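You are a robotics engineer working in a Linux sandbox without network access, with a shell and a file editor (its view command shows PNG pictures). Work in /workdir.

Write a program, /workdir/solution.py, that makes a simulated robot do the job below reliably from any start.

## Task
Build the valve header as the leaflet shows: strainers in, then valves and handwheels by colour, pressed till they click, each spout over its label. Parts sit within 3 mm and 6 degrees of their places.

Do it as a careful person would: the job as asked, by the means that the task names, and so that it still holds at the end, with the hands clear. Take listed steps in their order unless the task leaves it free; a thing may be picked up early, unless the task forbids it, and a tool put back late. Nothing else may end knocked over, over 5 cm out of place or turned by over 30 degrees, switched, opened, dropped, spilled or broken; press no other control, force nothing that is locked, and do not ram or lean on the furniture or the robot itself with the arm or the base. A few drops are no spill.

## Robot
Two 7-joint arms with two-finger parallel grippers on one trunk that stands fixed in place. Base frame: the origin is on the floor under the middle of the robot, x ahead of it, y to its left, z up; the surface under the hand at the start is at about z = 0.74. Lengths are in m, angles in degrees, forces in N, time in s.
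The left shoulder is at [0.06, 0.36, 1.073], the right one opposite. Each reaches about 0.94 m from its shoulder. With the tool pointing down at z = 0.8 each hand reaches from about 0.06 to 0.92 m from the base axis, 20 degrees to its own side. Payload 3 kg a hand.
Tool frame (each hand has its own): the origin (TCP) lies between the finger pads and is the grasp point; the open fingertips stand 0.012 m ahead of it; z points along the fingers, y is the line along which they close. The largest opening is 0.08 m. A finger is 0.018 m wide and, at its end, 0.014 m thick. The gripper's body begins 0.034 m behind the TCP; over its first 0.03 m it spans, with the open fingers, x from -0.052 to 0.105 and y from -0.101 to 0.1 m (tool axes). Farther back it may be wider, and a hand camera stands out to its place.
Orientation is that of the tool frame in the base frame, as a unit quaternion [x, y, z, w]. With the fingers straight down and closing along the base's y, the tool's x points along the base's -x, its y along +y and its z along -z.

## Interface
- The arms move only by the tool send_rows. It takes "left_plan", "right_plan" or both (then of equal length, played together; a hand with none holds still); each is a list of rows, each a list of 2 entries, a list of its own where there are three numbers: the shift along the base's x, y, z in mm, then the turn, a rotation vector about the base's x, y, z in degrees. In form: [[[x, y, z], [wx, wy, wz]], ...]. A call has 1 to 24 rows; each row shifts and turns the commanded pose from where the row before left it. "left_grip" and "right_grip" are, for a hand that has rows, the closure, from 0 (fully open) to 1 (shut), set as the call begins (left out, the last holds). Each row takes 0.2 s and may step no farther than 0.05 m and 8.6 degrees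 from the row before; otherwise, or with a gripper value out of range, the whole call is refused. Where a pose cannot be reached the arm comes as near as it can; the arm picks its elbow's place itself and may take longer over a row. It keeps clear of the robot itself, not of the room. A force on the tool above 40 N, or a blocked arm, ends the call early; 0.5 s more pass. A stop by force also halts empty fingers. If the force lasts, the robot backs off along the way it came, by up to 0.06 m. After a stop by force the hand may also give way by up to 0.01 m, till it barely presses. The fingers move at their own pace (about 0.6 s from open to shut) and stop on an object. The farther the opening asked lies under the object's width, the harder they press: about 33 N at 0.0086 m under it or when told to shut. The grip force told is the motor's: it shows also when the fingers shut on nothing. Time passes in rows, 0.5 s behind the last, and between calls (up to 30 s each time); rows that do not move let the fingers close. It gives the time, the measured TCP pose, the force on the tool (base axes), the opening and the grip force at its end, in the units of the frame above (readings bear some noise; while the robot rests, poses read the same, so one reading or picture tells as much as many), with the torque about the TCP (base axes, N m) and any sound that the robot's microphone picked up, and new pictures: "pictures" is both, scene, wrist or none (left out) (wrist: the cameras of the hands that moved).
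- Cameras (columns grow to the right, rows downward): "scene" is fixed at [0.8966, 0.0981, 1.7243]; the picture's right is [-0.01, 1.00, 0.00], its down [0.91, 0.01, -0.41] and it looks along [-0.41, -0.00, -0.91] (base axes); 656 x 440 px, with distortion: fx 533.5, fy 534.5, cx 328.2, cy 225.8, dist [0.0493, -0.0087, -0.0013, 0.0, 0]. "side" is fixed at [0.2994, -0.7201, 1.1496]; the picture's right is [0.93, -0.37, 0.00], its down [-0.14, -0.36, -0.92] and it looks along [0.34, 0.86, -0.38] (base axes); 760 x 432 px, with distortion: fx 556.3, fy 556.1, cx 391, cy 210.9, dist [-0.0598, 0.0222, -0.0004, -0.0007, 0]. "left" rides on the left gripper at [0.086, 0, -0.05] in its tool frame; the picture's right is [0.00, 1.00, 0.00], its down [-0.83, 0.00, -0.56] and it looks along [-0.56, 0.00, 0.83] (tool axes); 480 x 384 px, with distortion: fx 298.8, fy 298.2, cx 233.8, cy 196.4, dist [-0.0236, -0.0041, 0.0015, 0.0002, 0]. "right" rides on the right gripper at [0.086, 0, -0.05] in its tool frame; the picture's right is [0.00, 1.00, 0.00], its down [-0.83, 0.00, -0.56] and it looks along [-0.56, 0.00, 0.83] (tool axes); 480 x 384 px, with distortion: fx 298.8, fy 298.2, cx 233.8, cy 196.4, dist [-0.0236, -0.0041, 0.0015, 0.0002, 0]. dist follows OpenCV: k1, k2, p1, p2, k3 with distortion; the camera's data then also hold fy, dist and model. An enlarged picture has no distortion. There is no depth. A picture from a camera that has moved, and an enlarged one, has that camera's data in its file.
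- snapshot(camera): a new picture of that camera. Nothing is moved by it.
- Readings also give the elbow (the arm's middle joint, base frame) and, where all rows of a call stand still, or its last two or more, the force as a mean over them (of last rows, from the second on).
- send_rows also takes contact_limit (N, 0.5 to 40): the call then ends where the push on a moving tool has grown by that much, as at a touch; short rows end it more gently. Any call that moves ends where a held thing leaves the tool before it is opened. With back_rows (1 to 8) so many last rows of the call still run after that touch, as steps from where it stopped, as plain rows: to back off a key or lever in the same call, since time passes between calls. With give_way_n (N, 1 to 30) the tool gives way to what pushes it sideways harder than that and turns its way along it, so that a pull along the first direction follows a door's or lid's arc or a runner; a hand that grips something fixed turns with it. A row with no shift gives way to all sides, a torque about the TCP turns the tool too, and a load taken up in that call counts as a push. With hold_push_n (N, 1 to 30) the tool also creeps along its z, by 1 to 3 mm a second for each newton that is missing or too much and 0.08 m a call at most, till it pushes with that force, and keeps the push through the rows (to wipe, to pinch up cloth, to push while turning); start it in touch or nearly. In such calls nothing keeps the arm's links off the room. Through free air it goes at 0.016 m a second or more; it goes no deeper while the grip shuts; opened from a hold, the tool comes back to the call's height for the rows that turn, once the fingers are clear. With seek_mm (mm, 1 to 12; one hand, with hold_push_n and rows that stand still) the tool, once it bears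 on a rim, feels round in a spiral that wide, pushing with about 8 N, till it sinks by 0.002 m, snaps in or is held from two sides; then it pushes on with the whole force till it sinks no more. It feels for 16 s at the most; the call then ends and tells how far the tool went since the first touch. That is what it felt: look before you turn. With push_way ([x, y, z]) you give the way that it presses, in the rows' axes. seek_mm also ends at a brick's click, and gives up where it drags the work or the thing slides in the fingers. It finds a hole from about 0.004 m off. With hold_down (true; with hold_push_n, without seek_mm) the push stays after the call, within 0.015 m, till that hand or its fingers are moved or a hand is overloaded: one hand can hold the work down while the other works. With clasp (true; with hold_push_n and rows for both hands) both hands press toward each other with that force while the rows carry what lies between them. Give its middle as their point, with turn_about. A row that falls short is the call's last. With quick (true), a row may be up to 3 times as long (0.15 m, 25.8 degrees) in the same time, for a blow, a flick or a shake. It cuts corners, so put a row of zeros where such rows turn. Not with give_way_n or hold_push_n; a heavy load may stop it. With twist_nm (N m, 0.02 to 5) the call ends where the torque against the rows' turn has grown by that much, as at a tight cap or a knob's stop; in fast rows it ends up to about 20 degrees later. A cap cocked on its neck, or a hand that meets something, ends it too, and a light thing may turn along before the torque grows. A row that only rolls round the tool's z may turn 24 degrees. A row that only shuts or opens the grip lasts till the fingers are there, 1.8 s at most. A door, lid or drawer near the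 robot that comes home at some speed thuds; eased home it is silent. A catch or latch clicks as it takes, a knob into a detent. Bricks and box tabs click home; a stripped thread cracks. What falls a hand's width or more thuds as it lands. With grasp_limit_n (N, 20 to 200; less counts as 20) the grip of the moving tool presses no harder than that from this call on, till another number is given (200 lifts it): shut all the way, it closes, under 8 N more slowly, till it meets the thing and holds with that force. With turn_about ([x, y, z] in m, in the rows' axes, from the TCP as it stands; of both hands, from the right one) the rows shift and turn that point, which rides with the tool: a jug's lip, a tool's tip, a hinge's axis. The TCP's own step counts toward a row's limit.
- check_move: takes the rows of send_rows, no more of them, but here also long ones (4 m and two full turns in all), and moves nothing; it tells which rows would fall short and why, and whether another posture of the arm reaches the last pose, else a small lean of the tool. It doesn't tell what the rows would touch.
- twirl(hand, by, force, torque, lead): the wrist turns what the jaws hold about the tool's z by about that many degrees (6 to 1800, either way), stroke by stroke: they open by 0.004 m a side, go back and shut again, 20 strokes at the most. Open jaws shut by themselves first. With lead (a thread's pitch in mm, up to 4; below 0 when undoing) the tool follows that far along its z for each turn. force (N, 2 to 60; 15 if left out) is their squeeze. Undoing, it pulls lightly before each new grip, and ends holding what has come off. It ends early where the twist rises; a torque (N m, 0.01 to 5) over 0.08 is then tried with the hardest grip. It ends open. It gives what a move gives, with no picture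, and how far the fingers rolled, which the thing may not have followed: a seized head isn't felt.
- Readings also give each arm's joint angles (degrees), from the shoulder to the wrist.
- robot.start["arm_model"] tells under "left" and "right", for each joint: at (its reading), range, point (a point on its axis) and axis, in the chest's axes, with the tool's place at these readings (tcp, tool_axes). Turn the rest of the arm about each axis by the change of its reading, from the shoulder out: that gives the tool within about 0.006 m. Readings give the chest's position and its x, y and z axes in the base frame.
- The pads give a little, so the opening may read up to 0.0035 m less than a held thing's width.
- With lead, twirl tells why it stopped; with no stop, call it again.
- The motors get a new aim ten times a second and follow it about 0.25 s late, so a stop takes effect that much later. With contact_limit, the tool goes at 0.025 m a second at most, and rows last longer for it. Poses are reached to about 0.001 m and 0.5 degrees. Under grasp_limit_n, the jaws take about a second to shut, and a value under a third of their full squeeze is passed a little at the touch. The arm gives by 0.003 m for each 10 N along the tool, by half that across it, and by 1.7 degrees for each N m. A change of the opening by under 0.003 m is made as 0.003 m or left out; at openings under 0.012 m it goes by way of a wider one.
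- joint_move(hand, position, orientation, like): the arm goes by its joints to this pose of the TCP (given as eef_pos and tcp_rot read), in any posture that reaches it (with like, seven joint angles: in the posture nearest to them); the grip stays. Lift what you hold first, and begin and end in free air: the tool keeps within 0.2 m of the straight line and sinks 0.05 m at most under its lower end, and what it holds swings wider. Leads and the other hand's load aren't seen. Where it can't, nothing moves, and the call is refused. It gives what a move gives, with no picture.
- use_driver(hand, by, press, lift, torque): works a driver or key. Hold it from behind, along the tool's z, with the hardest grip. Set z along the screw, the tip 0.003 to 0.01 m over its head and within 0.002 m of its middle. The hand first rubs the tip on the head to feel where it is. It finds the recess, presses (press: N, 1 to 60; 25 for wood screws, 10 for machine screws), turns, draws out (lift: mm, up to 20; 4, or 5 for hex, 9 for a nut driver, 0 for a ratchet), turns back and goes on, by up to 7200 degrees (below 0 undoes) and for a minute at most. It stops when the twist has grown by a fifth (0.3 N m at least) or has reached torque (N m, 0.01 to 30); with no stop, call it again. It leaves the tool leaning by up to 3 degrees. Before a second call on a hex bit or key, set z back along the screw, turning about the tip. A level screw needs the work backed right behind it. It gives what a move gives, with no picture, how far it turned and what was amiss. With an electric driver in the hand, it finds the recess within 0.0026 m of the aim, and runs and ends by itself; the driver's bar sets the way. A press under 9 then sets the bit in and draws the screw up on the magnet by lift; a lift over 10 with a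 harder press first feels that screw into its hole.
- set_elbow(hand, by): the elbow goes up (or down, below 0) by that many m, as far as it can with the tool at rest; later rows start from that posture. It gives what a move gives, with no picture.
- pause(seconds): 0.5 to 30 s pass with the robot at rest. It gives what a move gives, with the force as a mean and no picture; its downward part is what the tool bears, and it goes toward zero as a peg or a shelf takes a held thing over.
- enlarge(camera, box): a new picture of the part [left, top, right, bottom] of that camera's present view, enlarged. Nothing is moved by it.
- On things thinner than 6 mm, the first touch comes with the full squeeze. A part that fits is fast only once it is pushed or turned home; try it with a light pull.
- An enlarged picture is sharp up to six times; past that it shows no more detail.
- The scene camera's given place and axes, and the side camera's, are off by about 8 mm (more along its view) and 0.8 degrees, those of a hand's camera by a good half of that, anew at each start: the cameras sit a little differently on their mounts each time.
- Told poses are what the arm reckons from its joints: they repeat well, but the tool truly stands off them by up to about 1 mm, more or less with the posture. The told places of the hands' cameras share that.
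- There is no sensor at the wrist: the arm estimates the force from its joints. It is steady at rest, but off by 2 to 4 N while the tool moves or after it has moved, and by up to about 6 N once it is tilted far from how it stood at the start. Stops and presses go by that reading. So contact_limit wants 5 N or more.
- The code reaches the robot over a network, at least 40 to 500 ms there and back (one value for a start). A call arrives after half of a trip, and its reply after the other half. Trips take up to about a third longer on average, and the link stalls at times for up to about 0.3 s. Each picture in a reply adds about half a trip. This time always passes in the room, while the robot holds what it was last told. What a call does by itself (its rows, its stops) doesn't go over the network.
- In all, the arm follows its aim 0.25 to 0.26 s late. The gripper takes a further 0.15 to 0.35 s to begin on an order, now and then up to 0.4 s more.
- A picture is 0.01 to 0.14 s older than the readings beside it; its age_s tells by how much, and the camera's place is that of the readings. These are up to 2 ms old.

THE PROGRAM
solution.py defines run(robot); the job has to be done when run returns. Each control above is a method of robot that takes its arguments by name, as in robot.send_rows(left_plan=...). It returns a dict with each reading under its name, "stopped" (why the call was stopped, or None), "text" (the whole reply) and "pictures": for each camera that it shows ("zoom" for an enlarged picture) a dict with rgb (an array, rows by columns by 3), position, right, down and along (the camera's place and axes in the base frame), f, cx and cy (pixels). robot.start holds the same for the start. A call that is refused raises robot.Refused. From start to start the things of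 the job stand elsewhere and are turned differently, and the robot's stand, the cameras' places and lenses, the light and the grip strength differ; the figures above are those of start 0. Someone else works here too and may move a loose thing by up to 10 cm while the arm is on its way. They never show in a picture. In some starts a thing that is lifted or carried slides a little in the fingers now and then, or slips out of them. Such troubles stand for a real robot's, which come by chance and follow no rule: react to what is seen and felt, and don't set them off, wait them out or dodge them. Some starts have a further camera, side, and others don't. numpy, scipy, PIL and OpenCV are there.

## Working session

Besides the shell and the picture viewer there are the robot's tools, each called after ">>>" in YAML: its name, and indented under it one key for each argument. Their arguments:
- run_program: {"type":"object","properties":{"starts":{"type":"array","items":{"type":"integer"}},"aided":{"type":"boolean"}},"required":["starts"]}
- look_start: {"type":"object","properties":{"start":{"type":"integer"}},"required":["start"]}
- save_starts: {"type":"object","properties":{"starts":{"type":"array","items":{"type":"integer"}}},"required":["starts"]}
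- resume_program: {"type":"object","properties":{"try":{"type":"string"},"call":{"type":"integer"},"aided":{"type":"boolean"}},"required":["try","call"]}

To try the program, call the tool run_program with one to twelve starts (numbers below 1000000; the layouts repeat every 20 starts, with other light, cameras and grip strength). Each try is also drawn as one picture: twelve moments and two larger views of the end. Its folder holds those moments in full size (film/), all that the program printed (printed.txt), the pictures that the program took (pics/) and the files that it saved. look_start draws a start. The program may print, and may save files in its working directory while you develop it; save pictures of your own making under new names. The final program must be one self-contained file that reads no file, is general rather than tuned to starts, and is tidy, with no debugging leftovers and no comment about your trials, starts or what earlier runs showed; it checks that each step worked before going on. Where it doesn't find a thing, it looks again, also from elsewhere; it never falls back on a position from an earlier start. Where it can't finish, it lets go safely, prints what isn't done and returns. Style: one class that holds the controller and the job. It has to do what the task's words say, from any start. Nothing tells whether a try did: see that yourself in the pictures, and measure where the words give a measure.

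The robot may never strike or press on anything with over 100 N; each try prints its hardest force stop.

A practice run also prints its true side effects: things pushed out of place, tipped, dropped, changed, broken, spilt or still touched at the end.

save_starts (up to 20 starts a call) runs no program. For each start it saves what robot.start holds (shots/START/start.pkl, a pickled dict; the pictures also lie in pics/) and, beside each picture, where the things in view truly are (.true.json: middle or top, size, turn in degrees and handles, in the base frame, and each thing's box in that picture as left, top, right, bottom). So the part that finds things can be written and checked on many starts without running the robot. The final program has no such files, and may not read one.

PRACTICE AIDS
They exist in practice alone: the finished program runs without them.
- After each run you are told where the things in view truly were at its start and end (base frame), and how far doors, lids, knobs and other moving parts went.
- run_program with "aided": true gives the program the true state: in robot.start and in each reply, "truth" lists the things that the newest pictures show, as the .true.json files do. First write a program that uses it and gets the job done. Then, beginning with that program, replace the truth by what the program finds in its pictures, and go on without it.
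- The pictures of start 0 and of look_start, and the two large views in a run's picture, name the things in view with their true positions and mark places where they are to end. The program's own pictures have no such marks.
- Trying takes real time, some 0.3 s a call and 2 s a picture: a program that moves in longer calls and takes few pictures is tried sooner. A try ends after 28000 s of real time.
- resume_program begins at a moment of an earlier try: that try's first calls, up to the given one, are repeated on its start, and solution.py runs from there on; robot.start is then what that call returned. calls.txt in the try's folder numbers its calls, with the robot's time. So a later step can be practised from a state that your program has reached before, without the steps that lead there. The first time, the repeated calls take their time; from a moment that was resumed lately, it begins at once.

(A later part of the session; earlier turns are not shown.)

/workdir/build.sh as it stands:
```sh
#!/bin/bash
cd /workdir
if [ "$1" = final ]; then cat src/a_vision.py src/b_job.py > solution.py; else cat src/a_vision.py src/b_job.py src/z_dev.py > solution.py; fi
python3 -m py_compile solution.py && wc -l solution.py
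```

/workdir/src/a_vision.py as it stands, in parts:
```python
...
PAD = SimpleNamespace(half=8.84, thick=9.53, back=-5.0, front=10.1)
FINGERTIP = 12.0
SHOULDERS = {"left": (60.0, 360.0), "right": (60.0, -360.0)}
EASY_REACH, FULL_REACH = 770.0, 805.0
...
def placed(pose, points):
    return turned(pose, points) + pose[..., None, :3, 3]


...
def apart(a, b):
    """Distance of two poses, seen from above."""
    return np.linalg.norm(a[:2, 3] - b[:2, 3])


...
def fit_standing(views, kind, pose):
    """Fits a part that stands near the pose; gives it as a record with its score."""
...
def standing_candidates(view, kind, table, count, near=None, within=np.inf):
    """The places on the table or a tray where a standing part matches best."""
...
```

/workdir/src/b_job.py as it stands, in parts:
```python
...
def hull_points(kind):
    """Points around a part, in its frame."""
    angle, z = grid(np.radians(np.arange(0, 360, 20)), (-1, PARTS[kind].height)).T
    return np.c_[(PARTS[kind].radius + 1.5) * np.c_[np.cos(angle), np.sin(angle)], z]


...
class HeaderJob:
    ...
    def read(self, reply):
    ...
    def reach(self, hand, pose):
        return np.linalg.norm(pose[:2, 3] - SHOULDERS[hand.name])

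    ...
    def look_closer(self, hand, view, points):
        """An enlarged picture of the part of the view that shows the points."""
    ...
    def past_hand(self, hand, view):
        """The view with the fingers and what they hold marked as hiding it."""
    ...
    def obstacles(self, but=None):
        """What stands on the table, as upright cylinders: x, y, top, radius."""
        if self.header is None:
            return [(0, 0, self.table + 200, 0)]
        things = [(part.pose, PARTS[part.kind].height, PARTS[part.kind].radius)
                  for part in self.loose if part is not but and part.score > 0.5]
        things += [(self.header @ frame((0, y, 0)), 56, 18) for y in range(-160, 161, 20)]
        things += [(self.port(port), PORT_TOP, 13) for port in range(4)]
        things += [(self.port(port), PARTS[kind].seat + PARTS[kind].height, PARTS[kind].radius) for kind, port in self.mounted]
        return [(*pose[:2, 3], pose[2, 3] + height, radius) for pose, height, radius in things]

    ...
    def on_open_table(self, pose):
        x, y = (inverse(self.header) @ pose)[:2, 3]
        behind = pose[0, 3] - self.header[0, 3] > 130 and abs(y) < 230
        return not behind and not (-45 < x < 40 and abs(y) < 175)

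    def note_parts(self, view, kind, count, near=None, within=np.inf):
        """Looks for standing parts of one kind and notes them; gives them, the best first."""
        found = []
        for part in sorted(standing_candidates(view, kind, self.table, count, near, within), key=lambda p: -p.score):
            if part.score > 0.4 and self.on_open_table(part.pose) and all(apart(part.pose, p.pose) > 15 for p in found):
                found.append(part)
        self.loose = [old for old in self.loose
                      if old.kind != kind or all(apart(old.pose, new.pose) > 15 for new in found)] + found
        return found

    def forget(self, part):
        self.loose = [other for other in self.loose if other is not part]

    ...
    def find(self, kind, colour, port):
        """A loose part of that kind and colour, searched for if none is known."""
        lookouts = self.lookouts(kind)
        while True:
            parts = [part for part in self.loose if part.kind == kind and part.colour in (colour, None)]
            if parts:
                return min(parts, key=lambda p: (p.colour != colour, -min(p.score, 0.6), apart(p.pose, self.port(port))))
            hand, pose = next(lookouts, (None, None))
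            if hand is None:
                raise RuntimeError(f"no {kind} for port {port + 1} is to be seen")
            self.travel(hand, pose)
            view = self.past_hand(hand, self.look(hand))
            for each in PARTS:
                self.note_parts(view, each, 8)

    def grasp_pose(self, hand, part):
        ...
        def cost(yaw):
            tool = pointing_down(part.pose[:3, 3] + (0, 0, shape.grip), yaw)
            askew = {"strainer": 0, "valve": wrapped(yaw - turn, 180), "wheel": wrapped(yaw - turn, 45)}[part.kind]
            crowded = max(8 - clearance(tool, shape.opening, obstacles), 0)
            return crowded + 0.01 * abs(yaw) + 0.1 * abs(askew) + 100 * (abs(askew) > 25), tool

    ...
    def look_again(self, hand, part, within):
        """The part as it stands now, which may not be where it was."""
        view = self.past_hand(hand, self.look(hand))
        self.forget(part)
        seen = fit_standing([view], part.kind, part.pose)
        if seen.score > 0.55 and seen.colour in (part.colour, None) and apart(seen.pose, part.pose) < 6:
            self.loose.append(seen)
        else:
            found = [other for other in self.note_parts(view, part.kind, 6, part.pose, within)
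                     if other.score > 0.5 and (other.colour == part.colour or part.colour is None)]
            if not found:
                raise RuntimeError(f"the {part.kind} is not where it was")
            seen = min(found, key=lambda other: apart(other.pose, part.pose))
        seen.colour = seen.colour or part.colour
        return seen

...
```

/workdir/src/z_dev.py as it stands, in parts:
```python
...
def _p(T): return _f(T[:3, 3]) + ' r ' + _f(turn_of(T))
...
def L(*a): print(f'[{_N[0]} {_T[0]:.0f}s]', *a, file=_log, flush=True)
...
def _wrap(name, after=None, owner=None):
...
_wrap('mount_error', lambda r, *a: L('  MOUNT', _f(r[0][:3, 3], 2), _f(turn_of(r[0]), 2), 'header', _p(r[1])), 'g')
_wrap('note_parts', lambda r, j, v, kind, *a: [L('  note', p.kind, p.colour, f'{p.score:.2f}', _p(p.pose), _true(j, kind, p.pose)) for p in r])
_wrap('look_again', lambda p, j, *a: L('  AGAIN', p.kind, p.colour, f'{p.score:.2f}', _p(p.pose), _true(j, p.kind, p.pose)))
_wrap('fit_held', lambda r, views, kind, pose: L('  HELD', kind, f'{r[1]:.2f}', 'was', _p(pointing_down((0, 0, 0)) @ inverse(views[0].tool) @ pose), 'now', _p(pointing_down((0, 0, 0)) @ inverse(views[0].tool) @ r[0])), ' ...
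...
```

>>> run_program:
  starts: [0]
  aided: true

```text
start 0: the program ran to its end; ended at 270 s after 181 calls; force stops 0; side effects: none; picture: runs/008_start0/film.png
truly, at the start (base frame, m): copper header middle [0.608, 0.078, 0.778], turned -93.0 degrees; mesh strainer middle [0.681, -0.156, 0.764], turned -90.0 degrees; mesh strainer middle [0.681, -0.202, 0.764], turned -90.0 degrees; mesh strainer middle [0.681, -0.248, 0.764], turned -90.0 degrees; mesh strainer middle [0.681, -0.294, 0.764], turned -90.0 degrees; red push-fit valve middle [0.662, 0.335, 0.781], turned -90.0 degrees; red handwheel middle [0.623, -0.18, 0.753], turned -90.0 degrees; blue push-fit valve middle [0.572, 0.435, 0.781], turned -90.0 degrees; blue handwheel middle [0.557, -0.27, 0.753], turned -90.0 degrees; yellow push-fit valve middle [0.662, 0.435, 0.781], turned -90.0 degrees; yellow handwheel middle [0.623, -0.27, 0.753], turned -90.0 degrees; green push-fit valve middle [0.572, 0.335, 0.781], turned -90.0 degrees; green handwheel middle [0.557, -0.18, 0.753], turned -90.0 degrees; handwheel tray middle [0.615, -0.225, 0.747], turned -90.0 degrees; valve tray middle [0.615, 0.385, 0.747], turned -90.0 degrees; header leaflet middle [0.839, 0.095, 0.873], turned -91.0 degrees
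truly, at the end (base frame, m): copper header middle [0.608, 0.078, 0.778], turned -93.0 degrees; mesh strainer middle [0.634, 0.197, 0.809], turned -108.0 degrees; mesh strainer middle [0.623, -0.043, 0.809], turned -140.0 degrees; mesh strainer middle [0.63, 0.117, 0.809], turned -93.0 degrees; mesh strainer middle [0.627, 0.037, 0.809], turned -61.0 degrees; red push-fit valve middle [0.662, 0.335, 0.781], turned -90.0 degrees; red handwheel middle [0.623, -0.18, 0.753], turned -90.0 degrees; blue push-fit valve middle [0.572, 0.435, 0.781], turned -90.0 degrees; blue handwheel middle [0.557, -0.27, 0.753], turned -90.0 degrees; yellow push-fit valve middle [0.662, 0.435, 0.781], turned -90.0 degrees; yellow handwheel middle [0.623, -0.27, 0.753], turned -90.0 degrees; green push-fit valve middle [0.572, 0.335, 0.781], turned -90.0 degrees; green handwheel middle [0.557, -0.18, 0.753], turned -90.0 degrees; valve tray middle [0.615, 0.385, 0.747], turned -90.0 degrees; handwheel tray middle [0.615, -0.225, 0.747], turned -90.0 degrees
valve 1: the right hand did not get where it was sent: None
valve 1: the right hand did not get where it was sent: None
valve 1: the right hand did not get where it was sent: None
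valve 1: the right hand did not get where it was sent: None
valve 1: the right hand did not get where it was sent: None
valve 1: the right hand did not get where it was sent: None
valve 1: the right hand did not get where it was sent: None
valve 1: the right hand did not get where it was sent: None
valve 1: the right hand did not get where it was sent: None
valve 1: the right hand did not get where it was sent: None
valve 1: the right hand did not get where it was sent: None
valve 1: the right hand did not get where it was sent: None
Stopped: the valve of port 1 could not be fitted
Not done: valve 1, valve 2, valve 3, valve 4, wheel 1, wheel 2, wheel 3, wheel 4
calls 181 time 270 cpu 5
```

```bash
cd /workdir && sed -n '60,135p' runs/008_start0/log.txt | cut -c1-170; grep -n "install valve" -A22 runs/008_start0/log.txt | cut -c1-170 | head -50
```

```text
[24 44s]       r 14 680.6 -202.0 874.4 r -0.1 0.2 33.0 F 1.2 -1.8 0.8 w 16.1  
[24 44s] mount right 0
[25 47s]       r 11 623.0 -41.3 886.3 r 0.2 0.1 -2.6 F 0.3 -2.4 0.3 w 16.1  
[27 47s]   HELD strainer 0.83 was -0.4 -0.0 -34.9 r 0.1 -0.2 -33.0 now -0.1 -0.0 -34.8 r 0.2 -0.2 -33.0
[27 47s]     fit_header 0.88
[27 47s]   header True 628.6 77.9 739.7 r 0.0 -0.0 -2.8 ERR 0.7 0.9 -0.3 yaw -3 tilt 0 copper
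[28 50s]       r 4 623.4 -41.6 856.1 r -0.2 0.1 -2.9 F -0.1 -0.4 1.1 w 16.1  
[30 50s]   HELD strainer 0.82 was -0.1 -0.0 -34.8 r 0.2 -0.2 -33.0 now -0.3 -0.1 -34.7 r 0.1 -0.2 -33.0
[30 50s]     fit_header 0.87
[30 50s]   header True 628.5 77.8 739.9 r 0.0 -0.0 -2.8 ERR 0.6 0.9 -0.1 yaw -3 tilt 0 copper
[30 50s]   HOME 623.1 -41.9 824.6 r 0.0 0.2 -2.8
[31 51s]       r 3 623.6 -41.8 852.5 r -0.2 0.1 -2.9 F -0.8 -1.4 -0.2 w 16.1  
[32 52s]       r 3 623.5 -41.8 849.7 r -0.2 0.1 -2.9 F 0.0 0.2 -0.4 w 16.1  
[33 54s]       r 3 622.7 -41.8 846.1 r -0.2 0.1 -2.9 F -0.2 0.5 1.4 w 16.1  
[34 55s]       r 3 623.1 -42.2 843.5 r 0.3 0.1 -2.9 F -0.4 -0.9 0.2 w 16.1  
[35 56s]       r 3 623.1 -42.0 840.2 r 0.3 0.1 -2.9 F 1.0 -0.7 1.3 w 16.1  
[36 57s]       r 3 623.1 -42.0 837.8 r -0.2 0.1 -2.9 F 0.1 0.1 -0.3 w 15.9  
[37 59s]       r 3 623.2 -42.2 834.1 r -0.2 0.1 -2.9 F 0.4 -1.2 1.3 w 15.9  
[38 60s]       r 3 623.0 -42.1 831.8 r -0.2 0.1 -2.9 F 0.9 -0.9 1.1 w 15.9  
[39 61s]       r 3 623.0 -42.0 829.3 r 0.3 0.1 -2.4 F -0.8 0.3 0.6 w 15.9  
[40 62s]       r 2 622.9 -41.8 829.3 r -0.2 0.1 -2.9 F 0.3 -0.2 0.8 w 15.9  
[41 63s]       r 1 622.7 -42.2 829.1 r -0.2 0.1 -2.9 F 0.5 -0.4 0.1 w 31.9  
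[42 65s]       r 7 622.6 -42.8 874.2 r -0.2 0.1 -2.9 F -1.3 -0.4 -0.6 w 31.9  
[43 65s]     fit_header 0.77
[43 65s]   header True 628.5 77.8 739.7 r 0.0 -0.0 -2.8 ERR 0.6 0.9 -0.3 yaw -3 tilt 0 copper
[44 65s]   MOUNTED strainer 0 0.54 -0.0 -0.1 50.4 r 0.5 -0.3 0.0 ERR -0.3 0.9 0.1 yaw -50 tilt 0 mesh s
[44 65s] install strainer 1
[44 65s] pick right strainer None 0.52 680.5 -293.4 745.8 r 0.0 0.0 0.0 None
[45 70s]       r 17 680.5 -293.1 854.8 r 0.0 -0.2 -31.2 F 0.0 -1.2 0.0 w 31.9  
[46 70s]   AGAIN strainer None 0.57 681.4 -293.4 745.3 r 0.0 0.0 0.0 ERR 0.4 0.6 0.3 yaw 0 tilt 0 mesh s
[47 73s]       r 5 681.6 -293.1 802.0 r 0.0 -0.1 -31.7 F 0.1 -1.8 1.8 w 31.9  
[48 73s]   AGAIN strainer None 0.67 681.7 -293.4 744.5 r 0.0 0.0 0.0 ERR 0.7 0.6 -0.5 yaw 0 tilt 0 mesh s
[49 75s]       r 5 681.6 -293.3 779.9 r 0.0 -0.2 -31.7 F -0.2 -1.3 1.1 w 31.9  
[50 76s]       r 1 681.5 -293.3 779.9 r 0.0 -0.2 -31.7 F -0.2 -1.3 1.1 w 16.2  
[51 80s]       r 16 681.3 -293.4 886.9 r 0.0 -0.2 -31.7 F 0.0 -0.8 0.7 w 16.2  
[51 80s] mount right 1
[52 85s]       r 19 626.4 37.5 885.8 r 0.0 -0.1 -2.9 F 1.3 -2.3 -0.2 w 16.2  
[54 85s]   HELD strainer 0.80 was 0.1 0.0 -35.4 r 0.0 0.2 31.7 now -0.1 -0.2 -34.9 r -0.2 0.1 31.7
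[54 85s]     fit_header 0.82
[54 85s]   header True 628.6 77.7 739.8 r 0.0 -0.0 -2.8 ERR 0.6 0.7 -0.2 yaw -3 tilt 0 copper
[55 87s]       r 4 626.7 37.7 855.8 r 0.0 -0.1 -2.9 F -0.1 -0.5 1.7 w 16.2  
[57 87s]   HELD strainer 0.80 was -0.1 -0.2 -34.9 r -0.2 0.1 31.7 now 0.0 -0.2 -35.1 r -0.2 0.4 31.7
[57 87s]     fit_header 0.81
[57 87s]   header True 628.5 77.7 740.0 r 0.0 -0.0 -2.8 ERR 0.5 0.7 -0.0 yaw -3 tilt 0 copper
[57 87s]   HOME 626.3 37.7 825.0 r 0.3 -0.4 -2.8
[58 89s]       r 3 625.6 38.0 853.1 r 0.2 -0.1 -2.9 F -0.2 0.1 0.1 w 16.2  
[59 90s]       r 3 626.3 38.1 849.6 r 0.5 -0.1 -2.9 F 0.5 -0.8 0.7 w 16.2  
[60 92s]       r 3 626.6 37.9 846.6 r 0.5 -0.1 -2.9 F 0.5 -1.1 0.5 w 16.2  
[61 93s]       r 3 626.6 37.7 843.8 r 0.5 -0.6 -2.4 F -0.1 -0.8 1.8 w 16.2  
[62 94s]       r 3 626.6 37.6 841.0 r 0.5 -0.6 -3.0 F 0.4 -0.4 0.5 w 16.2  
[63 95s]       r 3 626.7 37.7 838.1 r 0.5 -0.6 -2.9 F 0.4 -0.7 0.5 w 16.2  
[64 96s]       r 3 625.4 37.7 834.5 r 0.0 -0.1 -2.9 F 0.4 -2.9 0.8 w 16.2  
[65 98s]       r 3 626.7 37.6 831.7 r 0.0 -0.1 -3.0 F 0.4 -0.2 2.2 w 16.2  
[66 99s]       r 3 626.6 37.9 829.7 r 0.3 -0.5 -2.6 F -0.5 -0.6 -0.3 w 16.2  
[67 100s]       r 2 626.6 37.9 829.5 r 0.3 -0.5 -2.6 F 0.0 -0.4 -0.5 w 16.2  
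[68 101s]       r 1 626.6 37.9 829.5 r 0.3 -0.5 -2.6 F 0.1 -0.4 -0.4 w 32.3  
[69 103s]       r 7 626.0 38.1 874.6 r 0.3 -0.5 -2.6 F 0.9 -0.2 -1.0 w 32.3  
[70 103s]     fit_header 0.74
[70 103s]   header True 628.6 77.7 739.8 r -0.0 -0.0 -2.8 ERR 0.6 0.8 -0.2 yaw -3 tilt 0 copper
[71 103s]   MOUNTED strainer 1 0.53 0.1 0.0 50.3 r -0.5 -0.3 -0.0 ERR -0.3 0.8 0.1 yaw 29 tilt 0 mesh s
[71 103s] install strainer 2
[71 103s] pick right strainer None 0.52 680.7 -247.6 745.7 r 0.0 0.0 -0.0 None
[72 108s]       r 19 680.5 -247.8 854.5 r -0.0 -0.1 0.2 F 1.6 -1.5 1.2 w 32.3  
[73 108s]   AGAIN strainer None 0.61 680.3 -247.6 746.5 r 0.0 0.0 0.0 ERR -0.7 0.4 1.5 yaw 0 tilt 0 mesh s
[74 111s]       r 5 680.3 -247.5 803.7 r -0.0 -0.1 0.2 F -0.6 -0.6 1.0 w 32.3  
[75 111s]   AGAIN strainer None 0.72 681.0 -247.9 744.8 r 0.0 0.0 -0.0 ERR -0.0 0.1 -0.2 yaw 0 tilt 0 mesh s
[76 113s]       r 5 681.0 -248.3 780.4 r 0.1 0.3 -0.1 F 0.2 -0.4 1.7 w 32.3  
[77 114s]       r 1 681.1 -248.3 780.5 r 0.1 0.3 -0.1 F 0.2 -0.4 1.7 w 16.2  
[78 118s]       r 16 681.0 -247.8 886.6 r 0.1 0.3 -0.1 F 1.4 0.3 -0.7 w 16.2  
[78 118s] mount right 2
[79 123s]       r 21 631.3 118.0 886.5 r 0.1 0.2 -3.0 F -1.3 -1.2 1.1 w 16.2  
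[81 123s]   HELD strainer 0.85 was 0.1 0.0 -35.7 r -0.1 -0.3 0.1 now 0.6 0.1 -35.5 r 0.2 -0.4 0.1
[81 123s]     fit_header 0.82
[81 123s]   header True 628.6 77.5 739.6 r 0.0 -0.0 -2.8 ERR 0.6 0.6 -0.4 yaw -3 tilt 0 copper
[82 126s]       r 4 630.3 117.3 856.1 r 0.1 0.2 -3.0 F 0.5 -0.7 1.6 w 16.2  
[84 126s]   HELD strainer 0.84 was 0.6 0.1 -35.5 r 0.2 -0.4 0.1 now 0.4 -0.0 -35.5 r 0.2 -0.1 0.1
206:[142 214s] install valve 0
207-[142 214s] pick right valve green 0.44 948.4 -178.3 746.9 r 0.0 0.0 88.0 green
208-[143 218s]       l 14 449.8 431.8 1019.5 r 0.1 0.0 0.0 F 0.4 0.9 0.4 w 31.9  
209-[144 224s]       r 24 855.5 -224.6 887.5 r 0.2 0.0 72.2 F -0.5 -1.9 1.3 w 59.8  
210-[145 224s]       r 10 855.5 -224.7 886.7 r 0.2 -0.1 72.1 F 0.1 -1.2 -0.2 w 59.8  
211-[145 224s] PRINT valve 1: the right hand did not get where it was sent: None
212-[145 224s] back_off right
213-[146 226s]       r 1 855.4 -224.7 886.6 r 0.4 0.0 72.1 F 0.0 -1.2 -0.1 w 67.9  
214-[147 227s]       r 2 855.4 -224.7 886.6 r 0.4 0.0 72.1 F 0.0 -1.2 -0.1 w 67.9  
215-[147 227s] pick right valve green 0.44 948.4 -178.3 746.9 r 0.0 0.0 88.0 green
216-[148 228s]       r 10 855.3 -223.8 886.6 r 0.2 -0.1 72.6 F -0.3 -1.5 0.2 w 59.8  
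217-[148 228s] PRINT valve 1: the right hand did not get where it was sent: None
218-[148 228s] back_off right
219-[149 229s]       r 1 855.3 -223.8 886.5 r 0.2 -0.1 72.6 F -0.3 -1.4 0.2 w 67.9  
220-[150 230s]       r 2 855.3 -223.8 886.5 r 0.2 -0.1 72.6 F -0.3 -1.5 0.1 w 67.9  
221-[150 230s] pick right valve green 0.44 948.4 -178.3 746.9 r 0.0 0.0 88.0 green
222-[151 232s]       r 10 855.2 -223.6 885.7 r 0.2 -0.1 72.6 F 0.0 -1.6 1.1 w 59.8  
223-[151 232s] PRINT valve 1: the right hand did not get where it was sent: None
224-[151 232s] back_off right
225-[152 233s]       r 1 855.2 -223.6 885.8 r 0.2 -0.1 72.6 F 0.0 -1.6 1.2 w 67.9  
226-[153 234s]       r 2 855.2 -223.6 885.7 r 0.2 -0.1 72.6 F 0.0 -1.6 1.2 w 67.9  
227-[153 234s] pick right valve green 0.44 948.4 -178.3 746.9 r 0.0 0.0 88.0 green
228-[154 235s]       r 10 855.7 -223.5 886.1 r 0.1 -0.2 72.6 F 0.7 -2.3 1.4 w 59.8  
```

```bash
cd /workdir && python3 - <<'E'
s=open('src/b_job.py').read()
a=s.index("    def note_parts("); b=s.index("    def forget(")
s=s[:a]+'''    def note_parts(self, hand, view, kind, doubt, near=None, within=np.inf):
        """Looks for standing parts of one kind, closer at those that score over doubt, and notes them."""
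        found, tried = [], []
        for part in sorted(standing_candidates(view, kind, self.table, 8, near, within), key=lambda p: -p.score):
            if part.score < doubt or not self.on_open_table(part.pose) or any(apart(part.pose, p) < 12 for p in tried):
                continue
            tried.append(part.pose)
            if part.score < SURE + 0.05 and doubt < SURE:
                close = self.look_closer(hand, view, placed(part.pose, hull_points(kind) * 1.3))
                part = fit_standing([self.past_hand(hand, close)], kind, part.pose)
            if part.score > SURE and (part.colour or kind != "wheel"):
                found.append(part)
        self.loose = [old for old in self.loose if all(apart(old.pose, new.pose) > 15 for new in found)] + found
        return found

'''+s[b:]
s=s.replace('''                self.note_parts(view, each, 8)''','''                self.note_parts(hand, view, each, 0.35 if each == kind else SURE + 0.05)''')
s=s.replace('''        return not behind and not (-45 < x < 40 and abs(y) < 175)''','''        far = min(self.reach(hand, pose) for hand in self.hands) > FULL_REACH + 40
        return not (behind or far or -45 < x < 40 and abs(y) < 175)''')
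s=s.replace('''if seen.score > 0.55 and seen.colour''','''if seen.score > SURE and seen.colour''')
s=s.replace('''            found = [other for other in self.note_parts(view, part.kind, 6, part.pose, within)
                     if other.score > 0.5 and (other.colour == part.colour or part.colour is None)]''','''            found = [other for other in self.note_parts(hand, view, part.kind, 0.35, part.pose, within)
                     if other.colour == part.colour or part.colour is None]''')
s=s.replace("if part is not but and part.score > 0.5]","if part is not but]")
s=s.replace("(p.colour != colour, -min(p.score, 0.6), apart(","(p.colour != colour, apart(")
s=s.replace("crowded = max(8 - clearance","crowded = max(6 - clearance")
open('src/b_job.py','w').write(s)
s=open('src/a_vision.py').read()
s=s.replace("FINGERTIP = 12.0\n","SURE = 0.55                                    # a match this good is taken for the thing\nFINGERTIP = 12.0\n")
open('src/a_vision.py','w').write(s)
s=open('src/z_dev.py').read()
s=s.replace("lambda r, j, v, kind, *a: [L('  note'","lambda r, j, h, v, kind, *a: [L('  note'")
s=s.replace("_wrap('look_again'","_wrap('fit_standing', lambda p, views, kind, pose: views[-1].zoom > 1 and L('    zoomfit', kind, p.colour, f'{p.score:.2f}', _p(p.pose)), 'g')\n_wrap('look_again'")
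open('src/z_dev.py','w').write(s)
E
./build.sh
```

```text
1134 solution.py
```

>>> run_program:
  starts: [0]
  aided: true

```text
start 0: the program ran to its end; ended at 595 s after 401 calls; force stops 0; side effects: none; picture: runs/009_start0/film.png
truly, at the start (base frame, m): copper header middle [0.608, 0.078, 0.778], turned -93.0 degrees; mesh strainer middle [0.681, -0.156, 0.764], turned -90.0 degrees; mesh strainer middle [0.681, -0.202, 0.764], turned -90.0 degrees; mesh strainer middle [0.681, -0.248, 0.764], turned -90.0 degrees; mesh strainer middle [0.681, -0.294, 0.764], turned -90.0 degrees; red push-fit valve middle [0.662, 0.335, 0.781], turned -90.0 degrees; red handwheel middle [0.623, -0.18, 0.753], turned -90.0 degrees; blue push-fit valve middle [0.572, 0.435, 0.781], turned -90.0 degrees; blue handwheel middle [0.557, -0.27, 0.753], turned -90.0 degrees; yellow push-fit valve middle [0.662, 0.435, 0.781], turned -90.0 degrees; yellow handwheel middle [0.623, -0.27, 0.753], turned -90.0 degrees; green push-fit valve middle [0.572, 0.335, 0.781], turned -90.0 degrees; green handwheel middle [0.557, -0.18, 0.753], turned -90.0 degrees; handwheel tray middle [0.615, -0.225, 0.747], turned -90.0 degrees; valve tray middle [0.615, 0.385, 0.747], turned -90.0 degrees; header leaflet middle [0.839, 0.095, 0.873], turned -91.0 degrees
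truly, at the end (base frame, m): copper header middle [0.608, 0.078, 0.778], turned -93.0 degrees; mesh strainer middle [0.623, -0.043, 0.809], turned -105.0 degrees; mesh strainer middle [0.626, 0.037, 0.809], turned -92.0 degrees; mesh strainer middle [0.631, 0.117, 0.809], turned -92.0 degrees; mesh strainer middle [0.634, 0.198, 0.809], turned -92.0 degrees; red push-fit valve middle [0.626, 0.197, 0.828], turned -93.0 degrees; red handwheel middle [0.614, -0.169, 0.753], turned -91.0 degrees; blue push-fit valve middle [0.622, 0.117, 0.827], turned -93.0 degrees; blue handwheel middle [0.547, -0.258, 0.753], turned -91.0 degrees; yellow push-fit valve middle [0.618, 0.038, 0.828], turned -93.0 degrees; yellow handwheel middle [0.613, -0.26, 0.753], turned -91.0 degrees; green push-fit valve middle [0.614, -0.042, 0.827], turned -93.0 degrees; green handwheel middle [0.548, -0.168, 0.753], turned -91.0 degrees; valve tray middle [0.615, 0.385, 0.747], turned -90.0 degrees; handwheel tray middle [0.603, -0.212, 0.747], turned -91.0 degrees
: the right hand did not get where it was sent: stopped in row 4 (right hand): the force on the tool changed by as much as was asked; the commanded pose now lies on the row's line, as far along as the tool got
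wheel 1: the right hand did not get where it was sent: stopped in row 5 (right hand): the force on the tool changed by as much as was asked; the commanded pose now lies on the row's line, as far along as the tool got
wheel 1: the right hand did not get where it was sent: stopped in row 4 (right hand): the force on the tool changed by as much as was asked; the commanded pose now lies on the row's line, as far along as the tool got
wheel 1: the right hand did not get where it was sent: stopped in row 4 (right hand): the force on the tool changed by as much as was asked; the commanded pose now lies on the row's line, as far along as the tool got
wheel 1: the right hand did not get where it was sent: stopped in row 4 (right hand): the force on the tool changed by as much as was asked; the commanded pose now lies on the row's line, as far along as the tool got
wheel 1: the right hand did not get where it was sent: stopped in row 4 (right hand): the force on the tool changed by as much as was asked; the commanded pose now lies on the row's line, as far along as the tool got
wheel 1: the right hand did not get where it was sent: stopped in row 4 (right hand): the force on the tool changed by as much as was asked; the commanded pose now lies on the row's line, as far along as the tool got
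wheel 1: the right hand did not get where it was sent: stopped in row 4 (right hand): the force on the tool changed by as much as was asked; the commanded pose now lies on the row's line, as far along as the tool got
wheel 1: the right hand did not get where it was sent: stopped in row 4 (right hand): the force on the tool changed by as much as was asked; the commanded pose now lies on the row's line, as far along as the tool got
wheel 1: the right hand did not get where it was sent: stopped in row 4 (right hand): the force on the tool changed by as much as was asked; the commanded pose now lies on the row's line, as far along as the tool got
wheel 1: the right hand did not get where it was sent: stopped in row 4 (right hand): the force on the tool changed by as much as was asked; the commanded pose now lies on the row's line, as far along as the tool got
Stopped: the wheel of port 1 could not be fitted
Not done: wheel 1, wheel 2, wheel 3, wheel 4
calls 401 time 595 cpu 13
```

```bash
cd /workdir && grep -n "install valve 0" -A88 runs/009_start0/log.txt | cut -d- -f2- | cut -c1-150; grep -n "MOUNTED valve\|PRINT\|snap" runs/009_start0/log.txt | cut -c1-170 | head -20; grep -n "install wheel 0" -A26 runs/009_start0/log.txt | cut -c1-170
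```

```text
208:[150 216s] install valve 0
[151 219s]       l 12 607.3 381.7 924.2 r -0.1 0.0 -0.0 F 2.6 0.2 -0.8 w 32.3  
[152 219s]   note valve green 0.72 579.3 334.8 744.4 r 0.0 0.0 0.5 ERR -0.5 -0.2 -0.6 yaw 0 tilt 0 green 
[152 219s]   note valve blue 0.71 579.3 434.7 744.8 r 0.0 0.0 0.9 ERR -0.5 -0.3 -0.2 yaw 0 tilt 0 blue p
[152 219s]   note valve red 0.68 669.5 334.7 744.2 r 0.0 0.0 0.0 ERR -0.3 -0.3 -0.8 yaw 0 tilt 0 red pu
[152 219s]   note valve None 0.65 670.1 435.1 743.3 r 0.0 0.0 0.2 ERR 0.3 0.1 -1.7 yaw 0 tilt 0 yellow
[152 219s] pick left valve green 0.72 579.3 334.8 744.4 r 0.0 0.0 0.5 green
[153 223s]       l 9 578.9 334.4 854.5 r -0.1 0.0 -0.0 F 0.4 0.4 1.1 w 60.1  
[154 223s]   AGAIN valve green 0.76 579.5 334.7 744.4 r 0.0 0.0 0.0 ERR -0.3 -0.3 -0.6 yaw 0 tilt 0 green 
[155 225s]       l 3 578.9 334.5 834.9 r -0.1 0.0 -0.0 F 3.1 -0.8 0.3 w 60.1  
[156 225s]   AGAIN valve green 0.78 579.6 334.8 744.9 r 0.0 0.0 -0.0 ERR -0.2 -0.2 -0.1 yaw 0 tilt 0 green 
[157 228s]       l 7 580.1 335.2 789.8 r -0.1 0.0 -0.0 F -0.8 0.2 1.6 w 60.1  
[158 230s]       l 1 580.1 335.0 789.9 r -0.1 0.0 -0.0 F -0.8 -0.1 1.8 w 36.0  
[159 233s]       l 16 579.8 334.5 895.1 r -0.1 0.0 -0.0 F 0.3 3.9 -1.6 w 36.0  
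[159 233s] mount left 0
[160 238s]       l 22 621.7 -42.9 907.7 r 0.1 -0.1 -2.6 F -0.1 0.9 -2.2 w 36.0  
[162 238s]   HELD valve 0.83 was -0.5 0.0 -45.0 r 0.1 0.0 -0.0 now -0.6 -0.3 -44.7 r -0.3 0.1 0.1
[162 238s]     fit_header 0.70
[162 238s]   header True 627.0 77.4 740.1 r 0.1 -0.0 -2.8 ERR -0.9 0.4 0.1 yaw -3 tilt 0 copper
[163 241s]       l 4 622.1 -42.5 877.7 r 0.1 -0.1 -3.0 F 1.1 -0.1 -0.3 w 36.0  
[165 241s]   HELD valve 0.79 was -0.6 -0.3 -44.7 r -0.3 0.1 0.1 now -0.6 -0.3 -44.7 r -0.3 0.2 0.1
[165 241s]     fit_header 0.75
[165 241s]   header True 627.2 77.1 740.4 r 0.0 0.0 -2.8 ERR -0.8 0.2 0.4 yaw -3 tilt 0 copper
[165 241s]   HOME 621.8 -42.7 835.5 r 0.3 -0.2 -2.9
[166 243s]       l 3 621.8 -42.8 874.2 r 0.7 -0.1 -3.1 F 1.6 1.2 0.8 w 36.0  
[167 244s]       l 3 622.1 -42.6 872.0 r 0.6 -0.1 -3.1 F 1.0 1.2 0.9 w 36.0  
[168 245s]       l 3 622.1 -42.0 868.2 r 0.1 0.0 -2.5 F 0.3 0.4 -0.5 w 36.0  
[169 246s]       l 3 621.9 -42.5 865.7 r 0.2 -0.6 -3.1 F 1.0 1.5 -0.8 w 36.0  
[170 248s]       l 3 622.1 -42.6 862.4 r 0.2 -0.6 -3.0 F 0.7 1.7 -1.2 w 36.0  
[171 249s]       l 3 622.2 -42.8 860.2 r 0.1 -0.1 -2.5 F 0.3 0.5 -1.1 w 36.0  
[172 250s]       l 3 622.2 -43.3 857.2 r 0.5 -0.1 -2.9 F 1.2 0.1 -1.8 w 36.0  
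[173 251s]       l 3 621.7 -42.9 854.1 r 0.5 -0.1 -2.9 F 2.2 -0.1 -1.2 w 36.0  
[174 253s]       l 3 622.2 -43.2 852.0 r 0.5 0.0 -2.9 F 2.8 0.7 1.9 w 36.0  
[175 254s]       l 3 622.2 -43.0 851.0 r 0.3 -0.1 -2.9 F 2.0 0.0 5.1 w 36.0  
[176 255s]       l 3 621.6 -42.8 848.2 r 0.0 -0.5 -2.7 F 3.5 -0.8 4.2 w 36.0  
[177 256s]       l 3 621.7 -42.8 845.6 r 0.0 -0.5 -2.7 F 3.2 -1.9 4.6 w 36.0  
[178 258s]       l 3 621.7 -42.7 844.5 r 0.0 -0.3 -2.7 F 0.7 -0.6 9.5 w 36.0  
[179 259s]       l 2 622.0 -43.0 844.2 r 0.2 -0.1 -2.9 F 1.1 -0.9 10.9 w 36.0  
[180 260s]       l 2 622.1 -43.2 843.8 r 0.3 0.0 -2.9 F -0.7 0.4 12.9 w 36.0  
[181 261s]       l 2 622.1 -43.1 843.5 r 0.2 0.0 -2.9 F -0.9 -0.6 14.0 w 36.0  
[182 262s]       l 2 621.8 -43.4 843.1 r 0.3 -0.3 -2.7 F 0.5 -0.6 15.2 w 36.0  
[183 263s]       l 2 622.0 -43.4 842.0 r 0.3 -0.3 -2.7 F -0.4 -0.2 17.0 w 36.0  
[184 264s]       l 2 622.2 -43.0 839.6 r 0.3 -0.3 -2.7 F 0.6 -1.0 14.4 w 36.0  
[185 265s]       l 2 621.7 -43.2 838.2 r 0.2 -0.3 -2.7 F 0.8 -2.5 15.3 w 36.0  
[186 266s]       l 2 621.9 -43.1 836.5 r 0.2 -0.3 -2.7 F 1.2 -3.0 15.2 w 36.0 snap 
[187 268s]       l 8 622.0 -43.1 836.0 r 0.2 -0.3 -2.7 F 0.4 -2.5 -0.4 w 36.0  
[188 269s]       l 1 621.9 -42.1 836.0 r 0.2 -0.3 -2.7 F -0.3 1.1 -0.6 w 60.0  
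[189 271s]       l 7 622.2 -42.5 880.9 r 0.2 -0.3 -2.7 F -1.3 1.8 -0.7 w 60.0  
[190 271s]     fit_header 0.77
[190 271s]   header True 627.1 77.2 740.0 r 0.0 0.0 -2.8 ERR -0.9 0.2 0.0 yaw -3 tilt 0 copper
[191 271s]   MOUNTED valve 0 0.88 0.2 -0.0 51.0 r 0.1 -0.2 0.0 ERR -0.4 -0.3 -0.0 yaw -3 tilt 0 green 
[191 271s] install valve 1
[191 271s] pick left valve None 0.65 670.1 435.1 743.3 r 0.0 0.0 0.2 yellow
[192 277s]       l 24 667.9 404.5 891.2 r 0.3 0.1 -0.3 F 0.8 0.3 0.4 w 60.0  
[193 279s]       l 8 670.3 436.1 853.7 r 0.3 0.1 -0.3 F 0.2 0.5 1.1 w 60.0  
[194 279s]   AGAIN valve None 0.75 669.7 434.9 744.4 r 0.0 0.0 0.3 ERR -0.1 -0.1 -0.6 yaw 0 tilt 0 yellow
[195 281s]       l 3 670.5 434.1 834.3 r 0.3 0.1 -0.3 F -0.1 -0.6 1.8 w 60.0  
[196 281s]   AGAIN valve None 0.79 669.5 434.8 744.9 r 0.0 0.0 0.2 ERR -0.3 -0.2 -0.1 yaw 0 tilt 0 yellow
[197 284s]       l 7 669.8 435.1 789.6 r 0.1 -0.3 0.0 F -0.6 -1.4 0.0 w 60.0  
[198 286s]       l 1 669.9 435.0 789.6 r 0.1 -0.2 0.0 F -0.6 -1.3 -0.2 w 36.0  
[199 291s]       l 20 669.9 434.8 929.2 r 0.0 -0.3 0.0 F -0.3 2.0 -2.7 w 36.0  
[199 291s] mount left 1
[200 296s]       l 24 625.1 37.7 913.5 r -0.1 -0.3 -3.0 F -1.0 1.0 -1.0 w 36.0  
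[201 297s]       l 2 625.2 37.4 907.0 r -0.1 -0.2 -3.0 F -1.4 1.9 -1.6 w 36.0  
[203 297s]   HELD valve 0.85 was -0.6 0.0 -44.7 r -0.1 0.2 0.2 now -0.4 0.1 -44.8 r 0.1 0.5 0.2
[203 297s]     fit_header 0.74
[203 297s]   header True 627.0 77.3 739.8 r 0.0 -0.0 -2.8 ERR -0.9 0.3 -0.2 yaw -3 tilt 0 copper
[204 300s]       l 4 624.8 37.1 877.1 r -0.1 -0.2 -3.0 F -0.1 2.1 -1.9 w 36.0  
[206 300s]   HELD valve 0.83 was -0.4 0.1 -44.8 r 0.1 0.5 0.2 now -0.4 0.1 -44.8 r 0.1 0.5 0.2
[206 300s]     fit_header 0.80
[206 300s]   header True 627.1 77.0 740.0 r 0.1 0.0 -2.8 ERR -0.9 0.0 0.0 yaw -3 tilt 0 copper
[206 300s]   HOME 625.2 37.0 835.3 r -0.1 -0.5 -2.9
[207 302s]       l 3 624.8 37.0 874.3 r -0.1 -0.2 -3.0 F -0.8 1.2 -1.2 w 36.0  
[208 303s]       l 3 625.1 37.3 871.6 r 0.0 -0.7 -3.0 F -0.2 1.0 -0.1 w 36.0  
[209 304s]       l 3 625.3 37.3 868.3 r -0.1 -0.7 -3.0 F 0.3 0.6 -0.3 w 36.0  
[210 305s]       l 3 624.4 37.0 865.7 r -0.1 -0.8 -3.0 F 0.2 0.4 -0.4 w 36.0  
[211 306s]       l 3 625.2 36.9 862.2 r 0.0 -0.7 -3.0 F -1.0 0.7 -0.5 w 36.0  
[212 308s]       l 3 625.2 37.5 859.3 r 0.0 -0.7 -3.0 F -0.5 1.0 0.5 w 36.0  
[213 309s]       l 3 625.2 36.8 856.5 r -0.1 -0.2 -3.0 F -1.0 1.3 -0.8 w 36.0  
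[214 310s]       l 3 625.7 36.8 853.5 r 0.0 -0.2 -3.0 F -0.1 1.2 -1.6 w 36.0  
[215 311s]       l 3 625.5 36.8 851.8 r -0.1 -0.6 -2.9 F 3.1 1.4 2.8 w 36.0  
[216 312s]       l 3 625.4 36.9 850.8 r -0.1 -0.6 -2.9 F 2.2 2.2 5.7 w 36.0  
[217 314s]       l 2 625.4 37.0 848.0 r -0.1 -0.6 -2.9 F 2.8 1.6 3.9 w 36.0  
[218 315s]       l 3 625.4 36.9 845.4 r -0.1 -0.6 -2.9 F 3.3 0.9 3.8 w 36.0  
[219 316s]       l 3 625.3 36.7 844.4 r -0.1 -0.5 -2.9 F 1.8 1.4 7.9 w 36.0  
[220 317s]       l 2 625.2 36.7 844.0 r -0.1 -0.7 -2.9 F 2.2 2.3 11.5 w 36.0  
[221 318s]       l 2 625.4 36.6 843.7 r -0.1 -0.7 -2.9 F 2.0 2.6 12.9 w 36.0  
[222 319s]       l 2 625.4 36.7 843.4 r -0.2 -0.7 -2.9 F 1.7 1.1 14.7 w 36.0  
[223 320s]       l 2 625.5 37.0 842.7 r -0.2 -0.7 -2.9 F 0.9 1.7 17.2 w 36.0  
252:[186 266s]       l 2 621.9 -43.1 836.5 r 0.2 -0.3 -2.7 F 1.2 -3.0 15.2 w 36.0 snap 
258:[191 271s]   MOUNTED valve 0 0.88 0.2 -0.0 51.0 r 0.1 -0.2 0.0 ERR -0.4 -0.3 -0.0 yaw -3 tilt 0 green 
299:[226 323s]       l 2 625.1 36.8 836.9 r -0.2 -0.9 -2.9 F 3.4 1.1 13.4 w 36.0 snap 
305:[231 328s]   MOUNTED valve 1 0.88 -0.1 -0.1 51.9 r -0.0 -0.1 -0.1 ERR -0.9 -0.7 -0.1 yaw -3 tilt 1 yellow
346:[266 379s]       l 2 629.3 117.0 836.0 r -0.2 -0.2 -2.9 F 2.5 -3.7 15.1 w 36.0 snap 
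352:[271 385s]   MOUNTED valve 2 0.85 0.0 -0.1 51.2 r -0.1 0.1 0.0 ERR -0.6 0.3 0.2 yaw -3 tilt 0 blue p
391:[304 431s]       l 2 632.4 196.7 836.9 r -0.2 -0.5 -2.6 F 0.1 -4.4 17.6 w 36.0 snap 
397:[309 436s]   MOUNTED valve 3 0.85 0.2 -0.3 51.9 r -0.2 -0.0 0.1 ERR -0.5 0.2 0.1 yaw -3 tilt 0 red pu
413:[319 455s] PRINT wheel 1: the right hand did not get where it was sent: stopped in row 4 (right hand): the force on the tool changed by as much as was asked; the comm
423:[326 467s] PRINT wheel 1: the right hand did not get where it was sent: stopped in row 4 (right hand): the force on the tool changed by as much as was asked; the comm
433:[333 479s] PRINT wheel 1: the right hand did not get where it was sent: stopped in row 5 (right hand): the force on the tool changed by as much as was asked; the comm
443:[340 491s] PRINT wheel 1: the right hand did not get where it was sent: stopped in row 4 (right hand): the force on the tool changed by as much as was asked; the comm
453:[347 503s] PRINT wheel 1: the right hand did not get where it was sent: stopped in row 4 (right hand): the force on the tool changed by as much as was asked; the comm
463:[354 514s] PRINT wheel 1: the right hand did not get where it was sent: stopped in row 4 (right hand): the force on the tool changed by as much as was asked; the comm
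473:[361 526s] PRINT wheel 1: the right hand did not get where it was sent: stopped in row 4 (right hand): the force on the tool changed by as much as was asked; the comm
483:[368 539s] PRINT wheel 1: the right hand did not get where it was sent: stopped in row 4 (right hand): the force on the tool changed by as much as was asked; the comm
499:[377 551s] PRINT wheel 1: the right hand did not get where it was sent: stopped in row 4 (right hand): the force on the tool changed by as much as was asked; the comm
509:[384 563s] PRINT wheel 1: the right hand did not get where it was sent: stopped in row 4 (right hand): the force on the tool changed by as much as was asked; the comm
519:[391 575s] PRINT wheel 1: the right hand did not get where it was sent: stopped in row 4 (right hand): the force on the tool changed by as much as was asked; the comm
529:[398 587s] PRINT wheel 1: the right hand did not get where it was sent: stopped in row 4 (right hand): the force on the tool changed by as much as was asked; the comm
398:[309 436s] install wheel 0
399-[310 440s]       l 15 449.8 432.1 1018.5 r 0.3 0.0 -0.1 F -0.6 1.8 0.0 w 60.0  
400-[311 444s]       r 16 607.2 -227.6 924.2 r 0.1 -0.2 0.1 F 0.3 -2.3 0.3 w 32.3  
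401-[313 444s]     zoomfit wheel None 0.23 889.4 -277.3 744.0 r 0.0 0.0 1.0
402-[314 444s]     zoomfit wheel None 0.22 556.9 -74.0 743.5 r 0.0 0.0 19.0
403-[314 444s]   note wheel yellow 0.86 622.9 -269.6 745.4 r 0.0 0.0 0.0 ERR -0.1 0.4 0.4 yaw 0 tilt 0 yellow
404-[314 444s]   note wheel blue 0.84 557.1 -269.7 745.2 r 0.0 0.0 0.0 ERR 0.1 0.3 0.2 yaw 0 tilt 0 blue h
405-[314 444s]   note wheel red 0.84 623.2 -179.9 744.9 r 0.0 0.0 0.0 ERR 0.2 0.1 -0.1 yaw 0 tilt 0 red ha
406-[314 444s]   note wheel green 0.70 557.2 -179.9 745.2 r 0.0 0.0 0.0 ERR 0.2 0.1 0.2 yaw 0 tilt 0 green 
407-[314 444s] pick right wheel green 0.70 557.2 -179.9 745.2 r 0.0 0.0 0.0 green
408-[315 449s]       r 14 557.5 -180.0 854.5 r -0.1 -0.2 44.8 F 1.0 0.3 -1.0 w 60.1  
409-[316 449s]   AGAIN wheel green 0.77 557.1 -180.4 745.0 r 0.0 0.0 0.0 ERR 0.1 -0.4 -0.0 yaw 0 tilt 0 green 
410-[317 453s]       r 6 557.2 -180.2 780.5 r -0.1 -0.1 45.2 F -0.5 -0.7 0.6 w 60.1  
411-[318 453s]   AGAIN wheel green 0.69 557.3 -180.1 744.9 r 0.0 0.0 0.0 ERR 0.3 -0.1 -0.1 yaw 0 tilt 0 green 
412-[319 455s]       r 5 557.4 -180.7 766.4 r -0.0 -0.1 45.2 F 0.0 -1.1 1.7 w 60.1  stopped in row 4 (right hand): the force on the tool changed by as much as was asked; 
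413-[319 455s] PRINT wheel 1: the right hand did not get where it was sent: stopped in row 4 (right hand): the force on the tool changed by as much as was asked; the comm
414-[319 455s] back_off right
415-[320 456s]       r 1 557.2 -179.7 766.5 r -0.0 -0.1 45.2 F -0.8 -0.6 0.3 w 68.1  
416-[321 460s]       r 14 557.5 -180.6 891.3 r -0.0 -0.1 45.2 F -1.1 -0.9 0.5 w 68.1  
417-[321 460s] pick right wheel green 0.69 557.3 -180.1 744.9 r 0.0 0.0 0.0 green
418-[322 461s]       r 4 557.0 -179.6 854.2 r -0.0 0.1 44.9 F 0.1 -1.6 2.5 w 60.1  
419-[323 461s]   AGAIN wheel green 0.79 555.7 -179.1 745.1 r 0.0 0.0 0.0 ERR 0.7 -0.1 0.1 yaw 0 tilt 0 green 
420-[324 465s]       r 6 555.9 -178.2 780.9 r -0.0 0.1 44.9 F -0.7 0.4 0.4 w 60.1  
421-[325 465s]   AGAIN wheel green 0.71 555.7 -178.7 744.7 r 0.0 0.0 0.0 ERR 0.7 0.3 -0.3 yaw 0 tilt 0 green 
422-[326 467s]       r 5 555.6 -178.7 766.1 r 0.1 0.1 44.9 F 1.2 -1.6 1.8 w 60.0  stopped in row 4 (right hand): the force on the tool changed by as much as was asked; th
423-[326 467s] PRINT wheel 1: the right hand did not get where it was sent: stopped in row 4 (right hand): the force on the tool changed by as much as was asked; the comm
424-[326 467s] back_off right
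```

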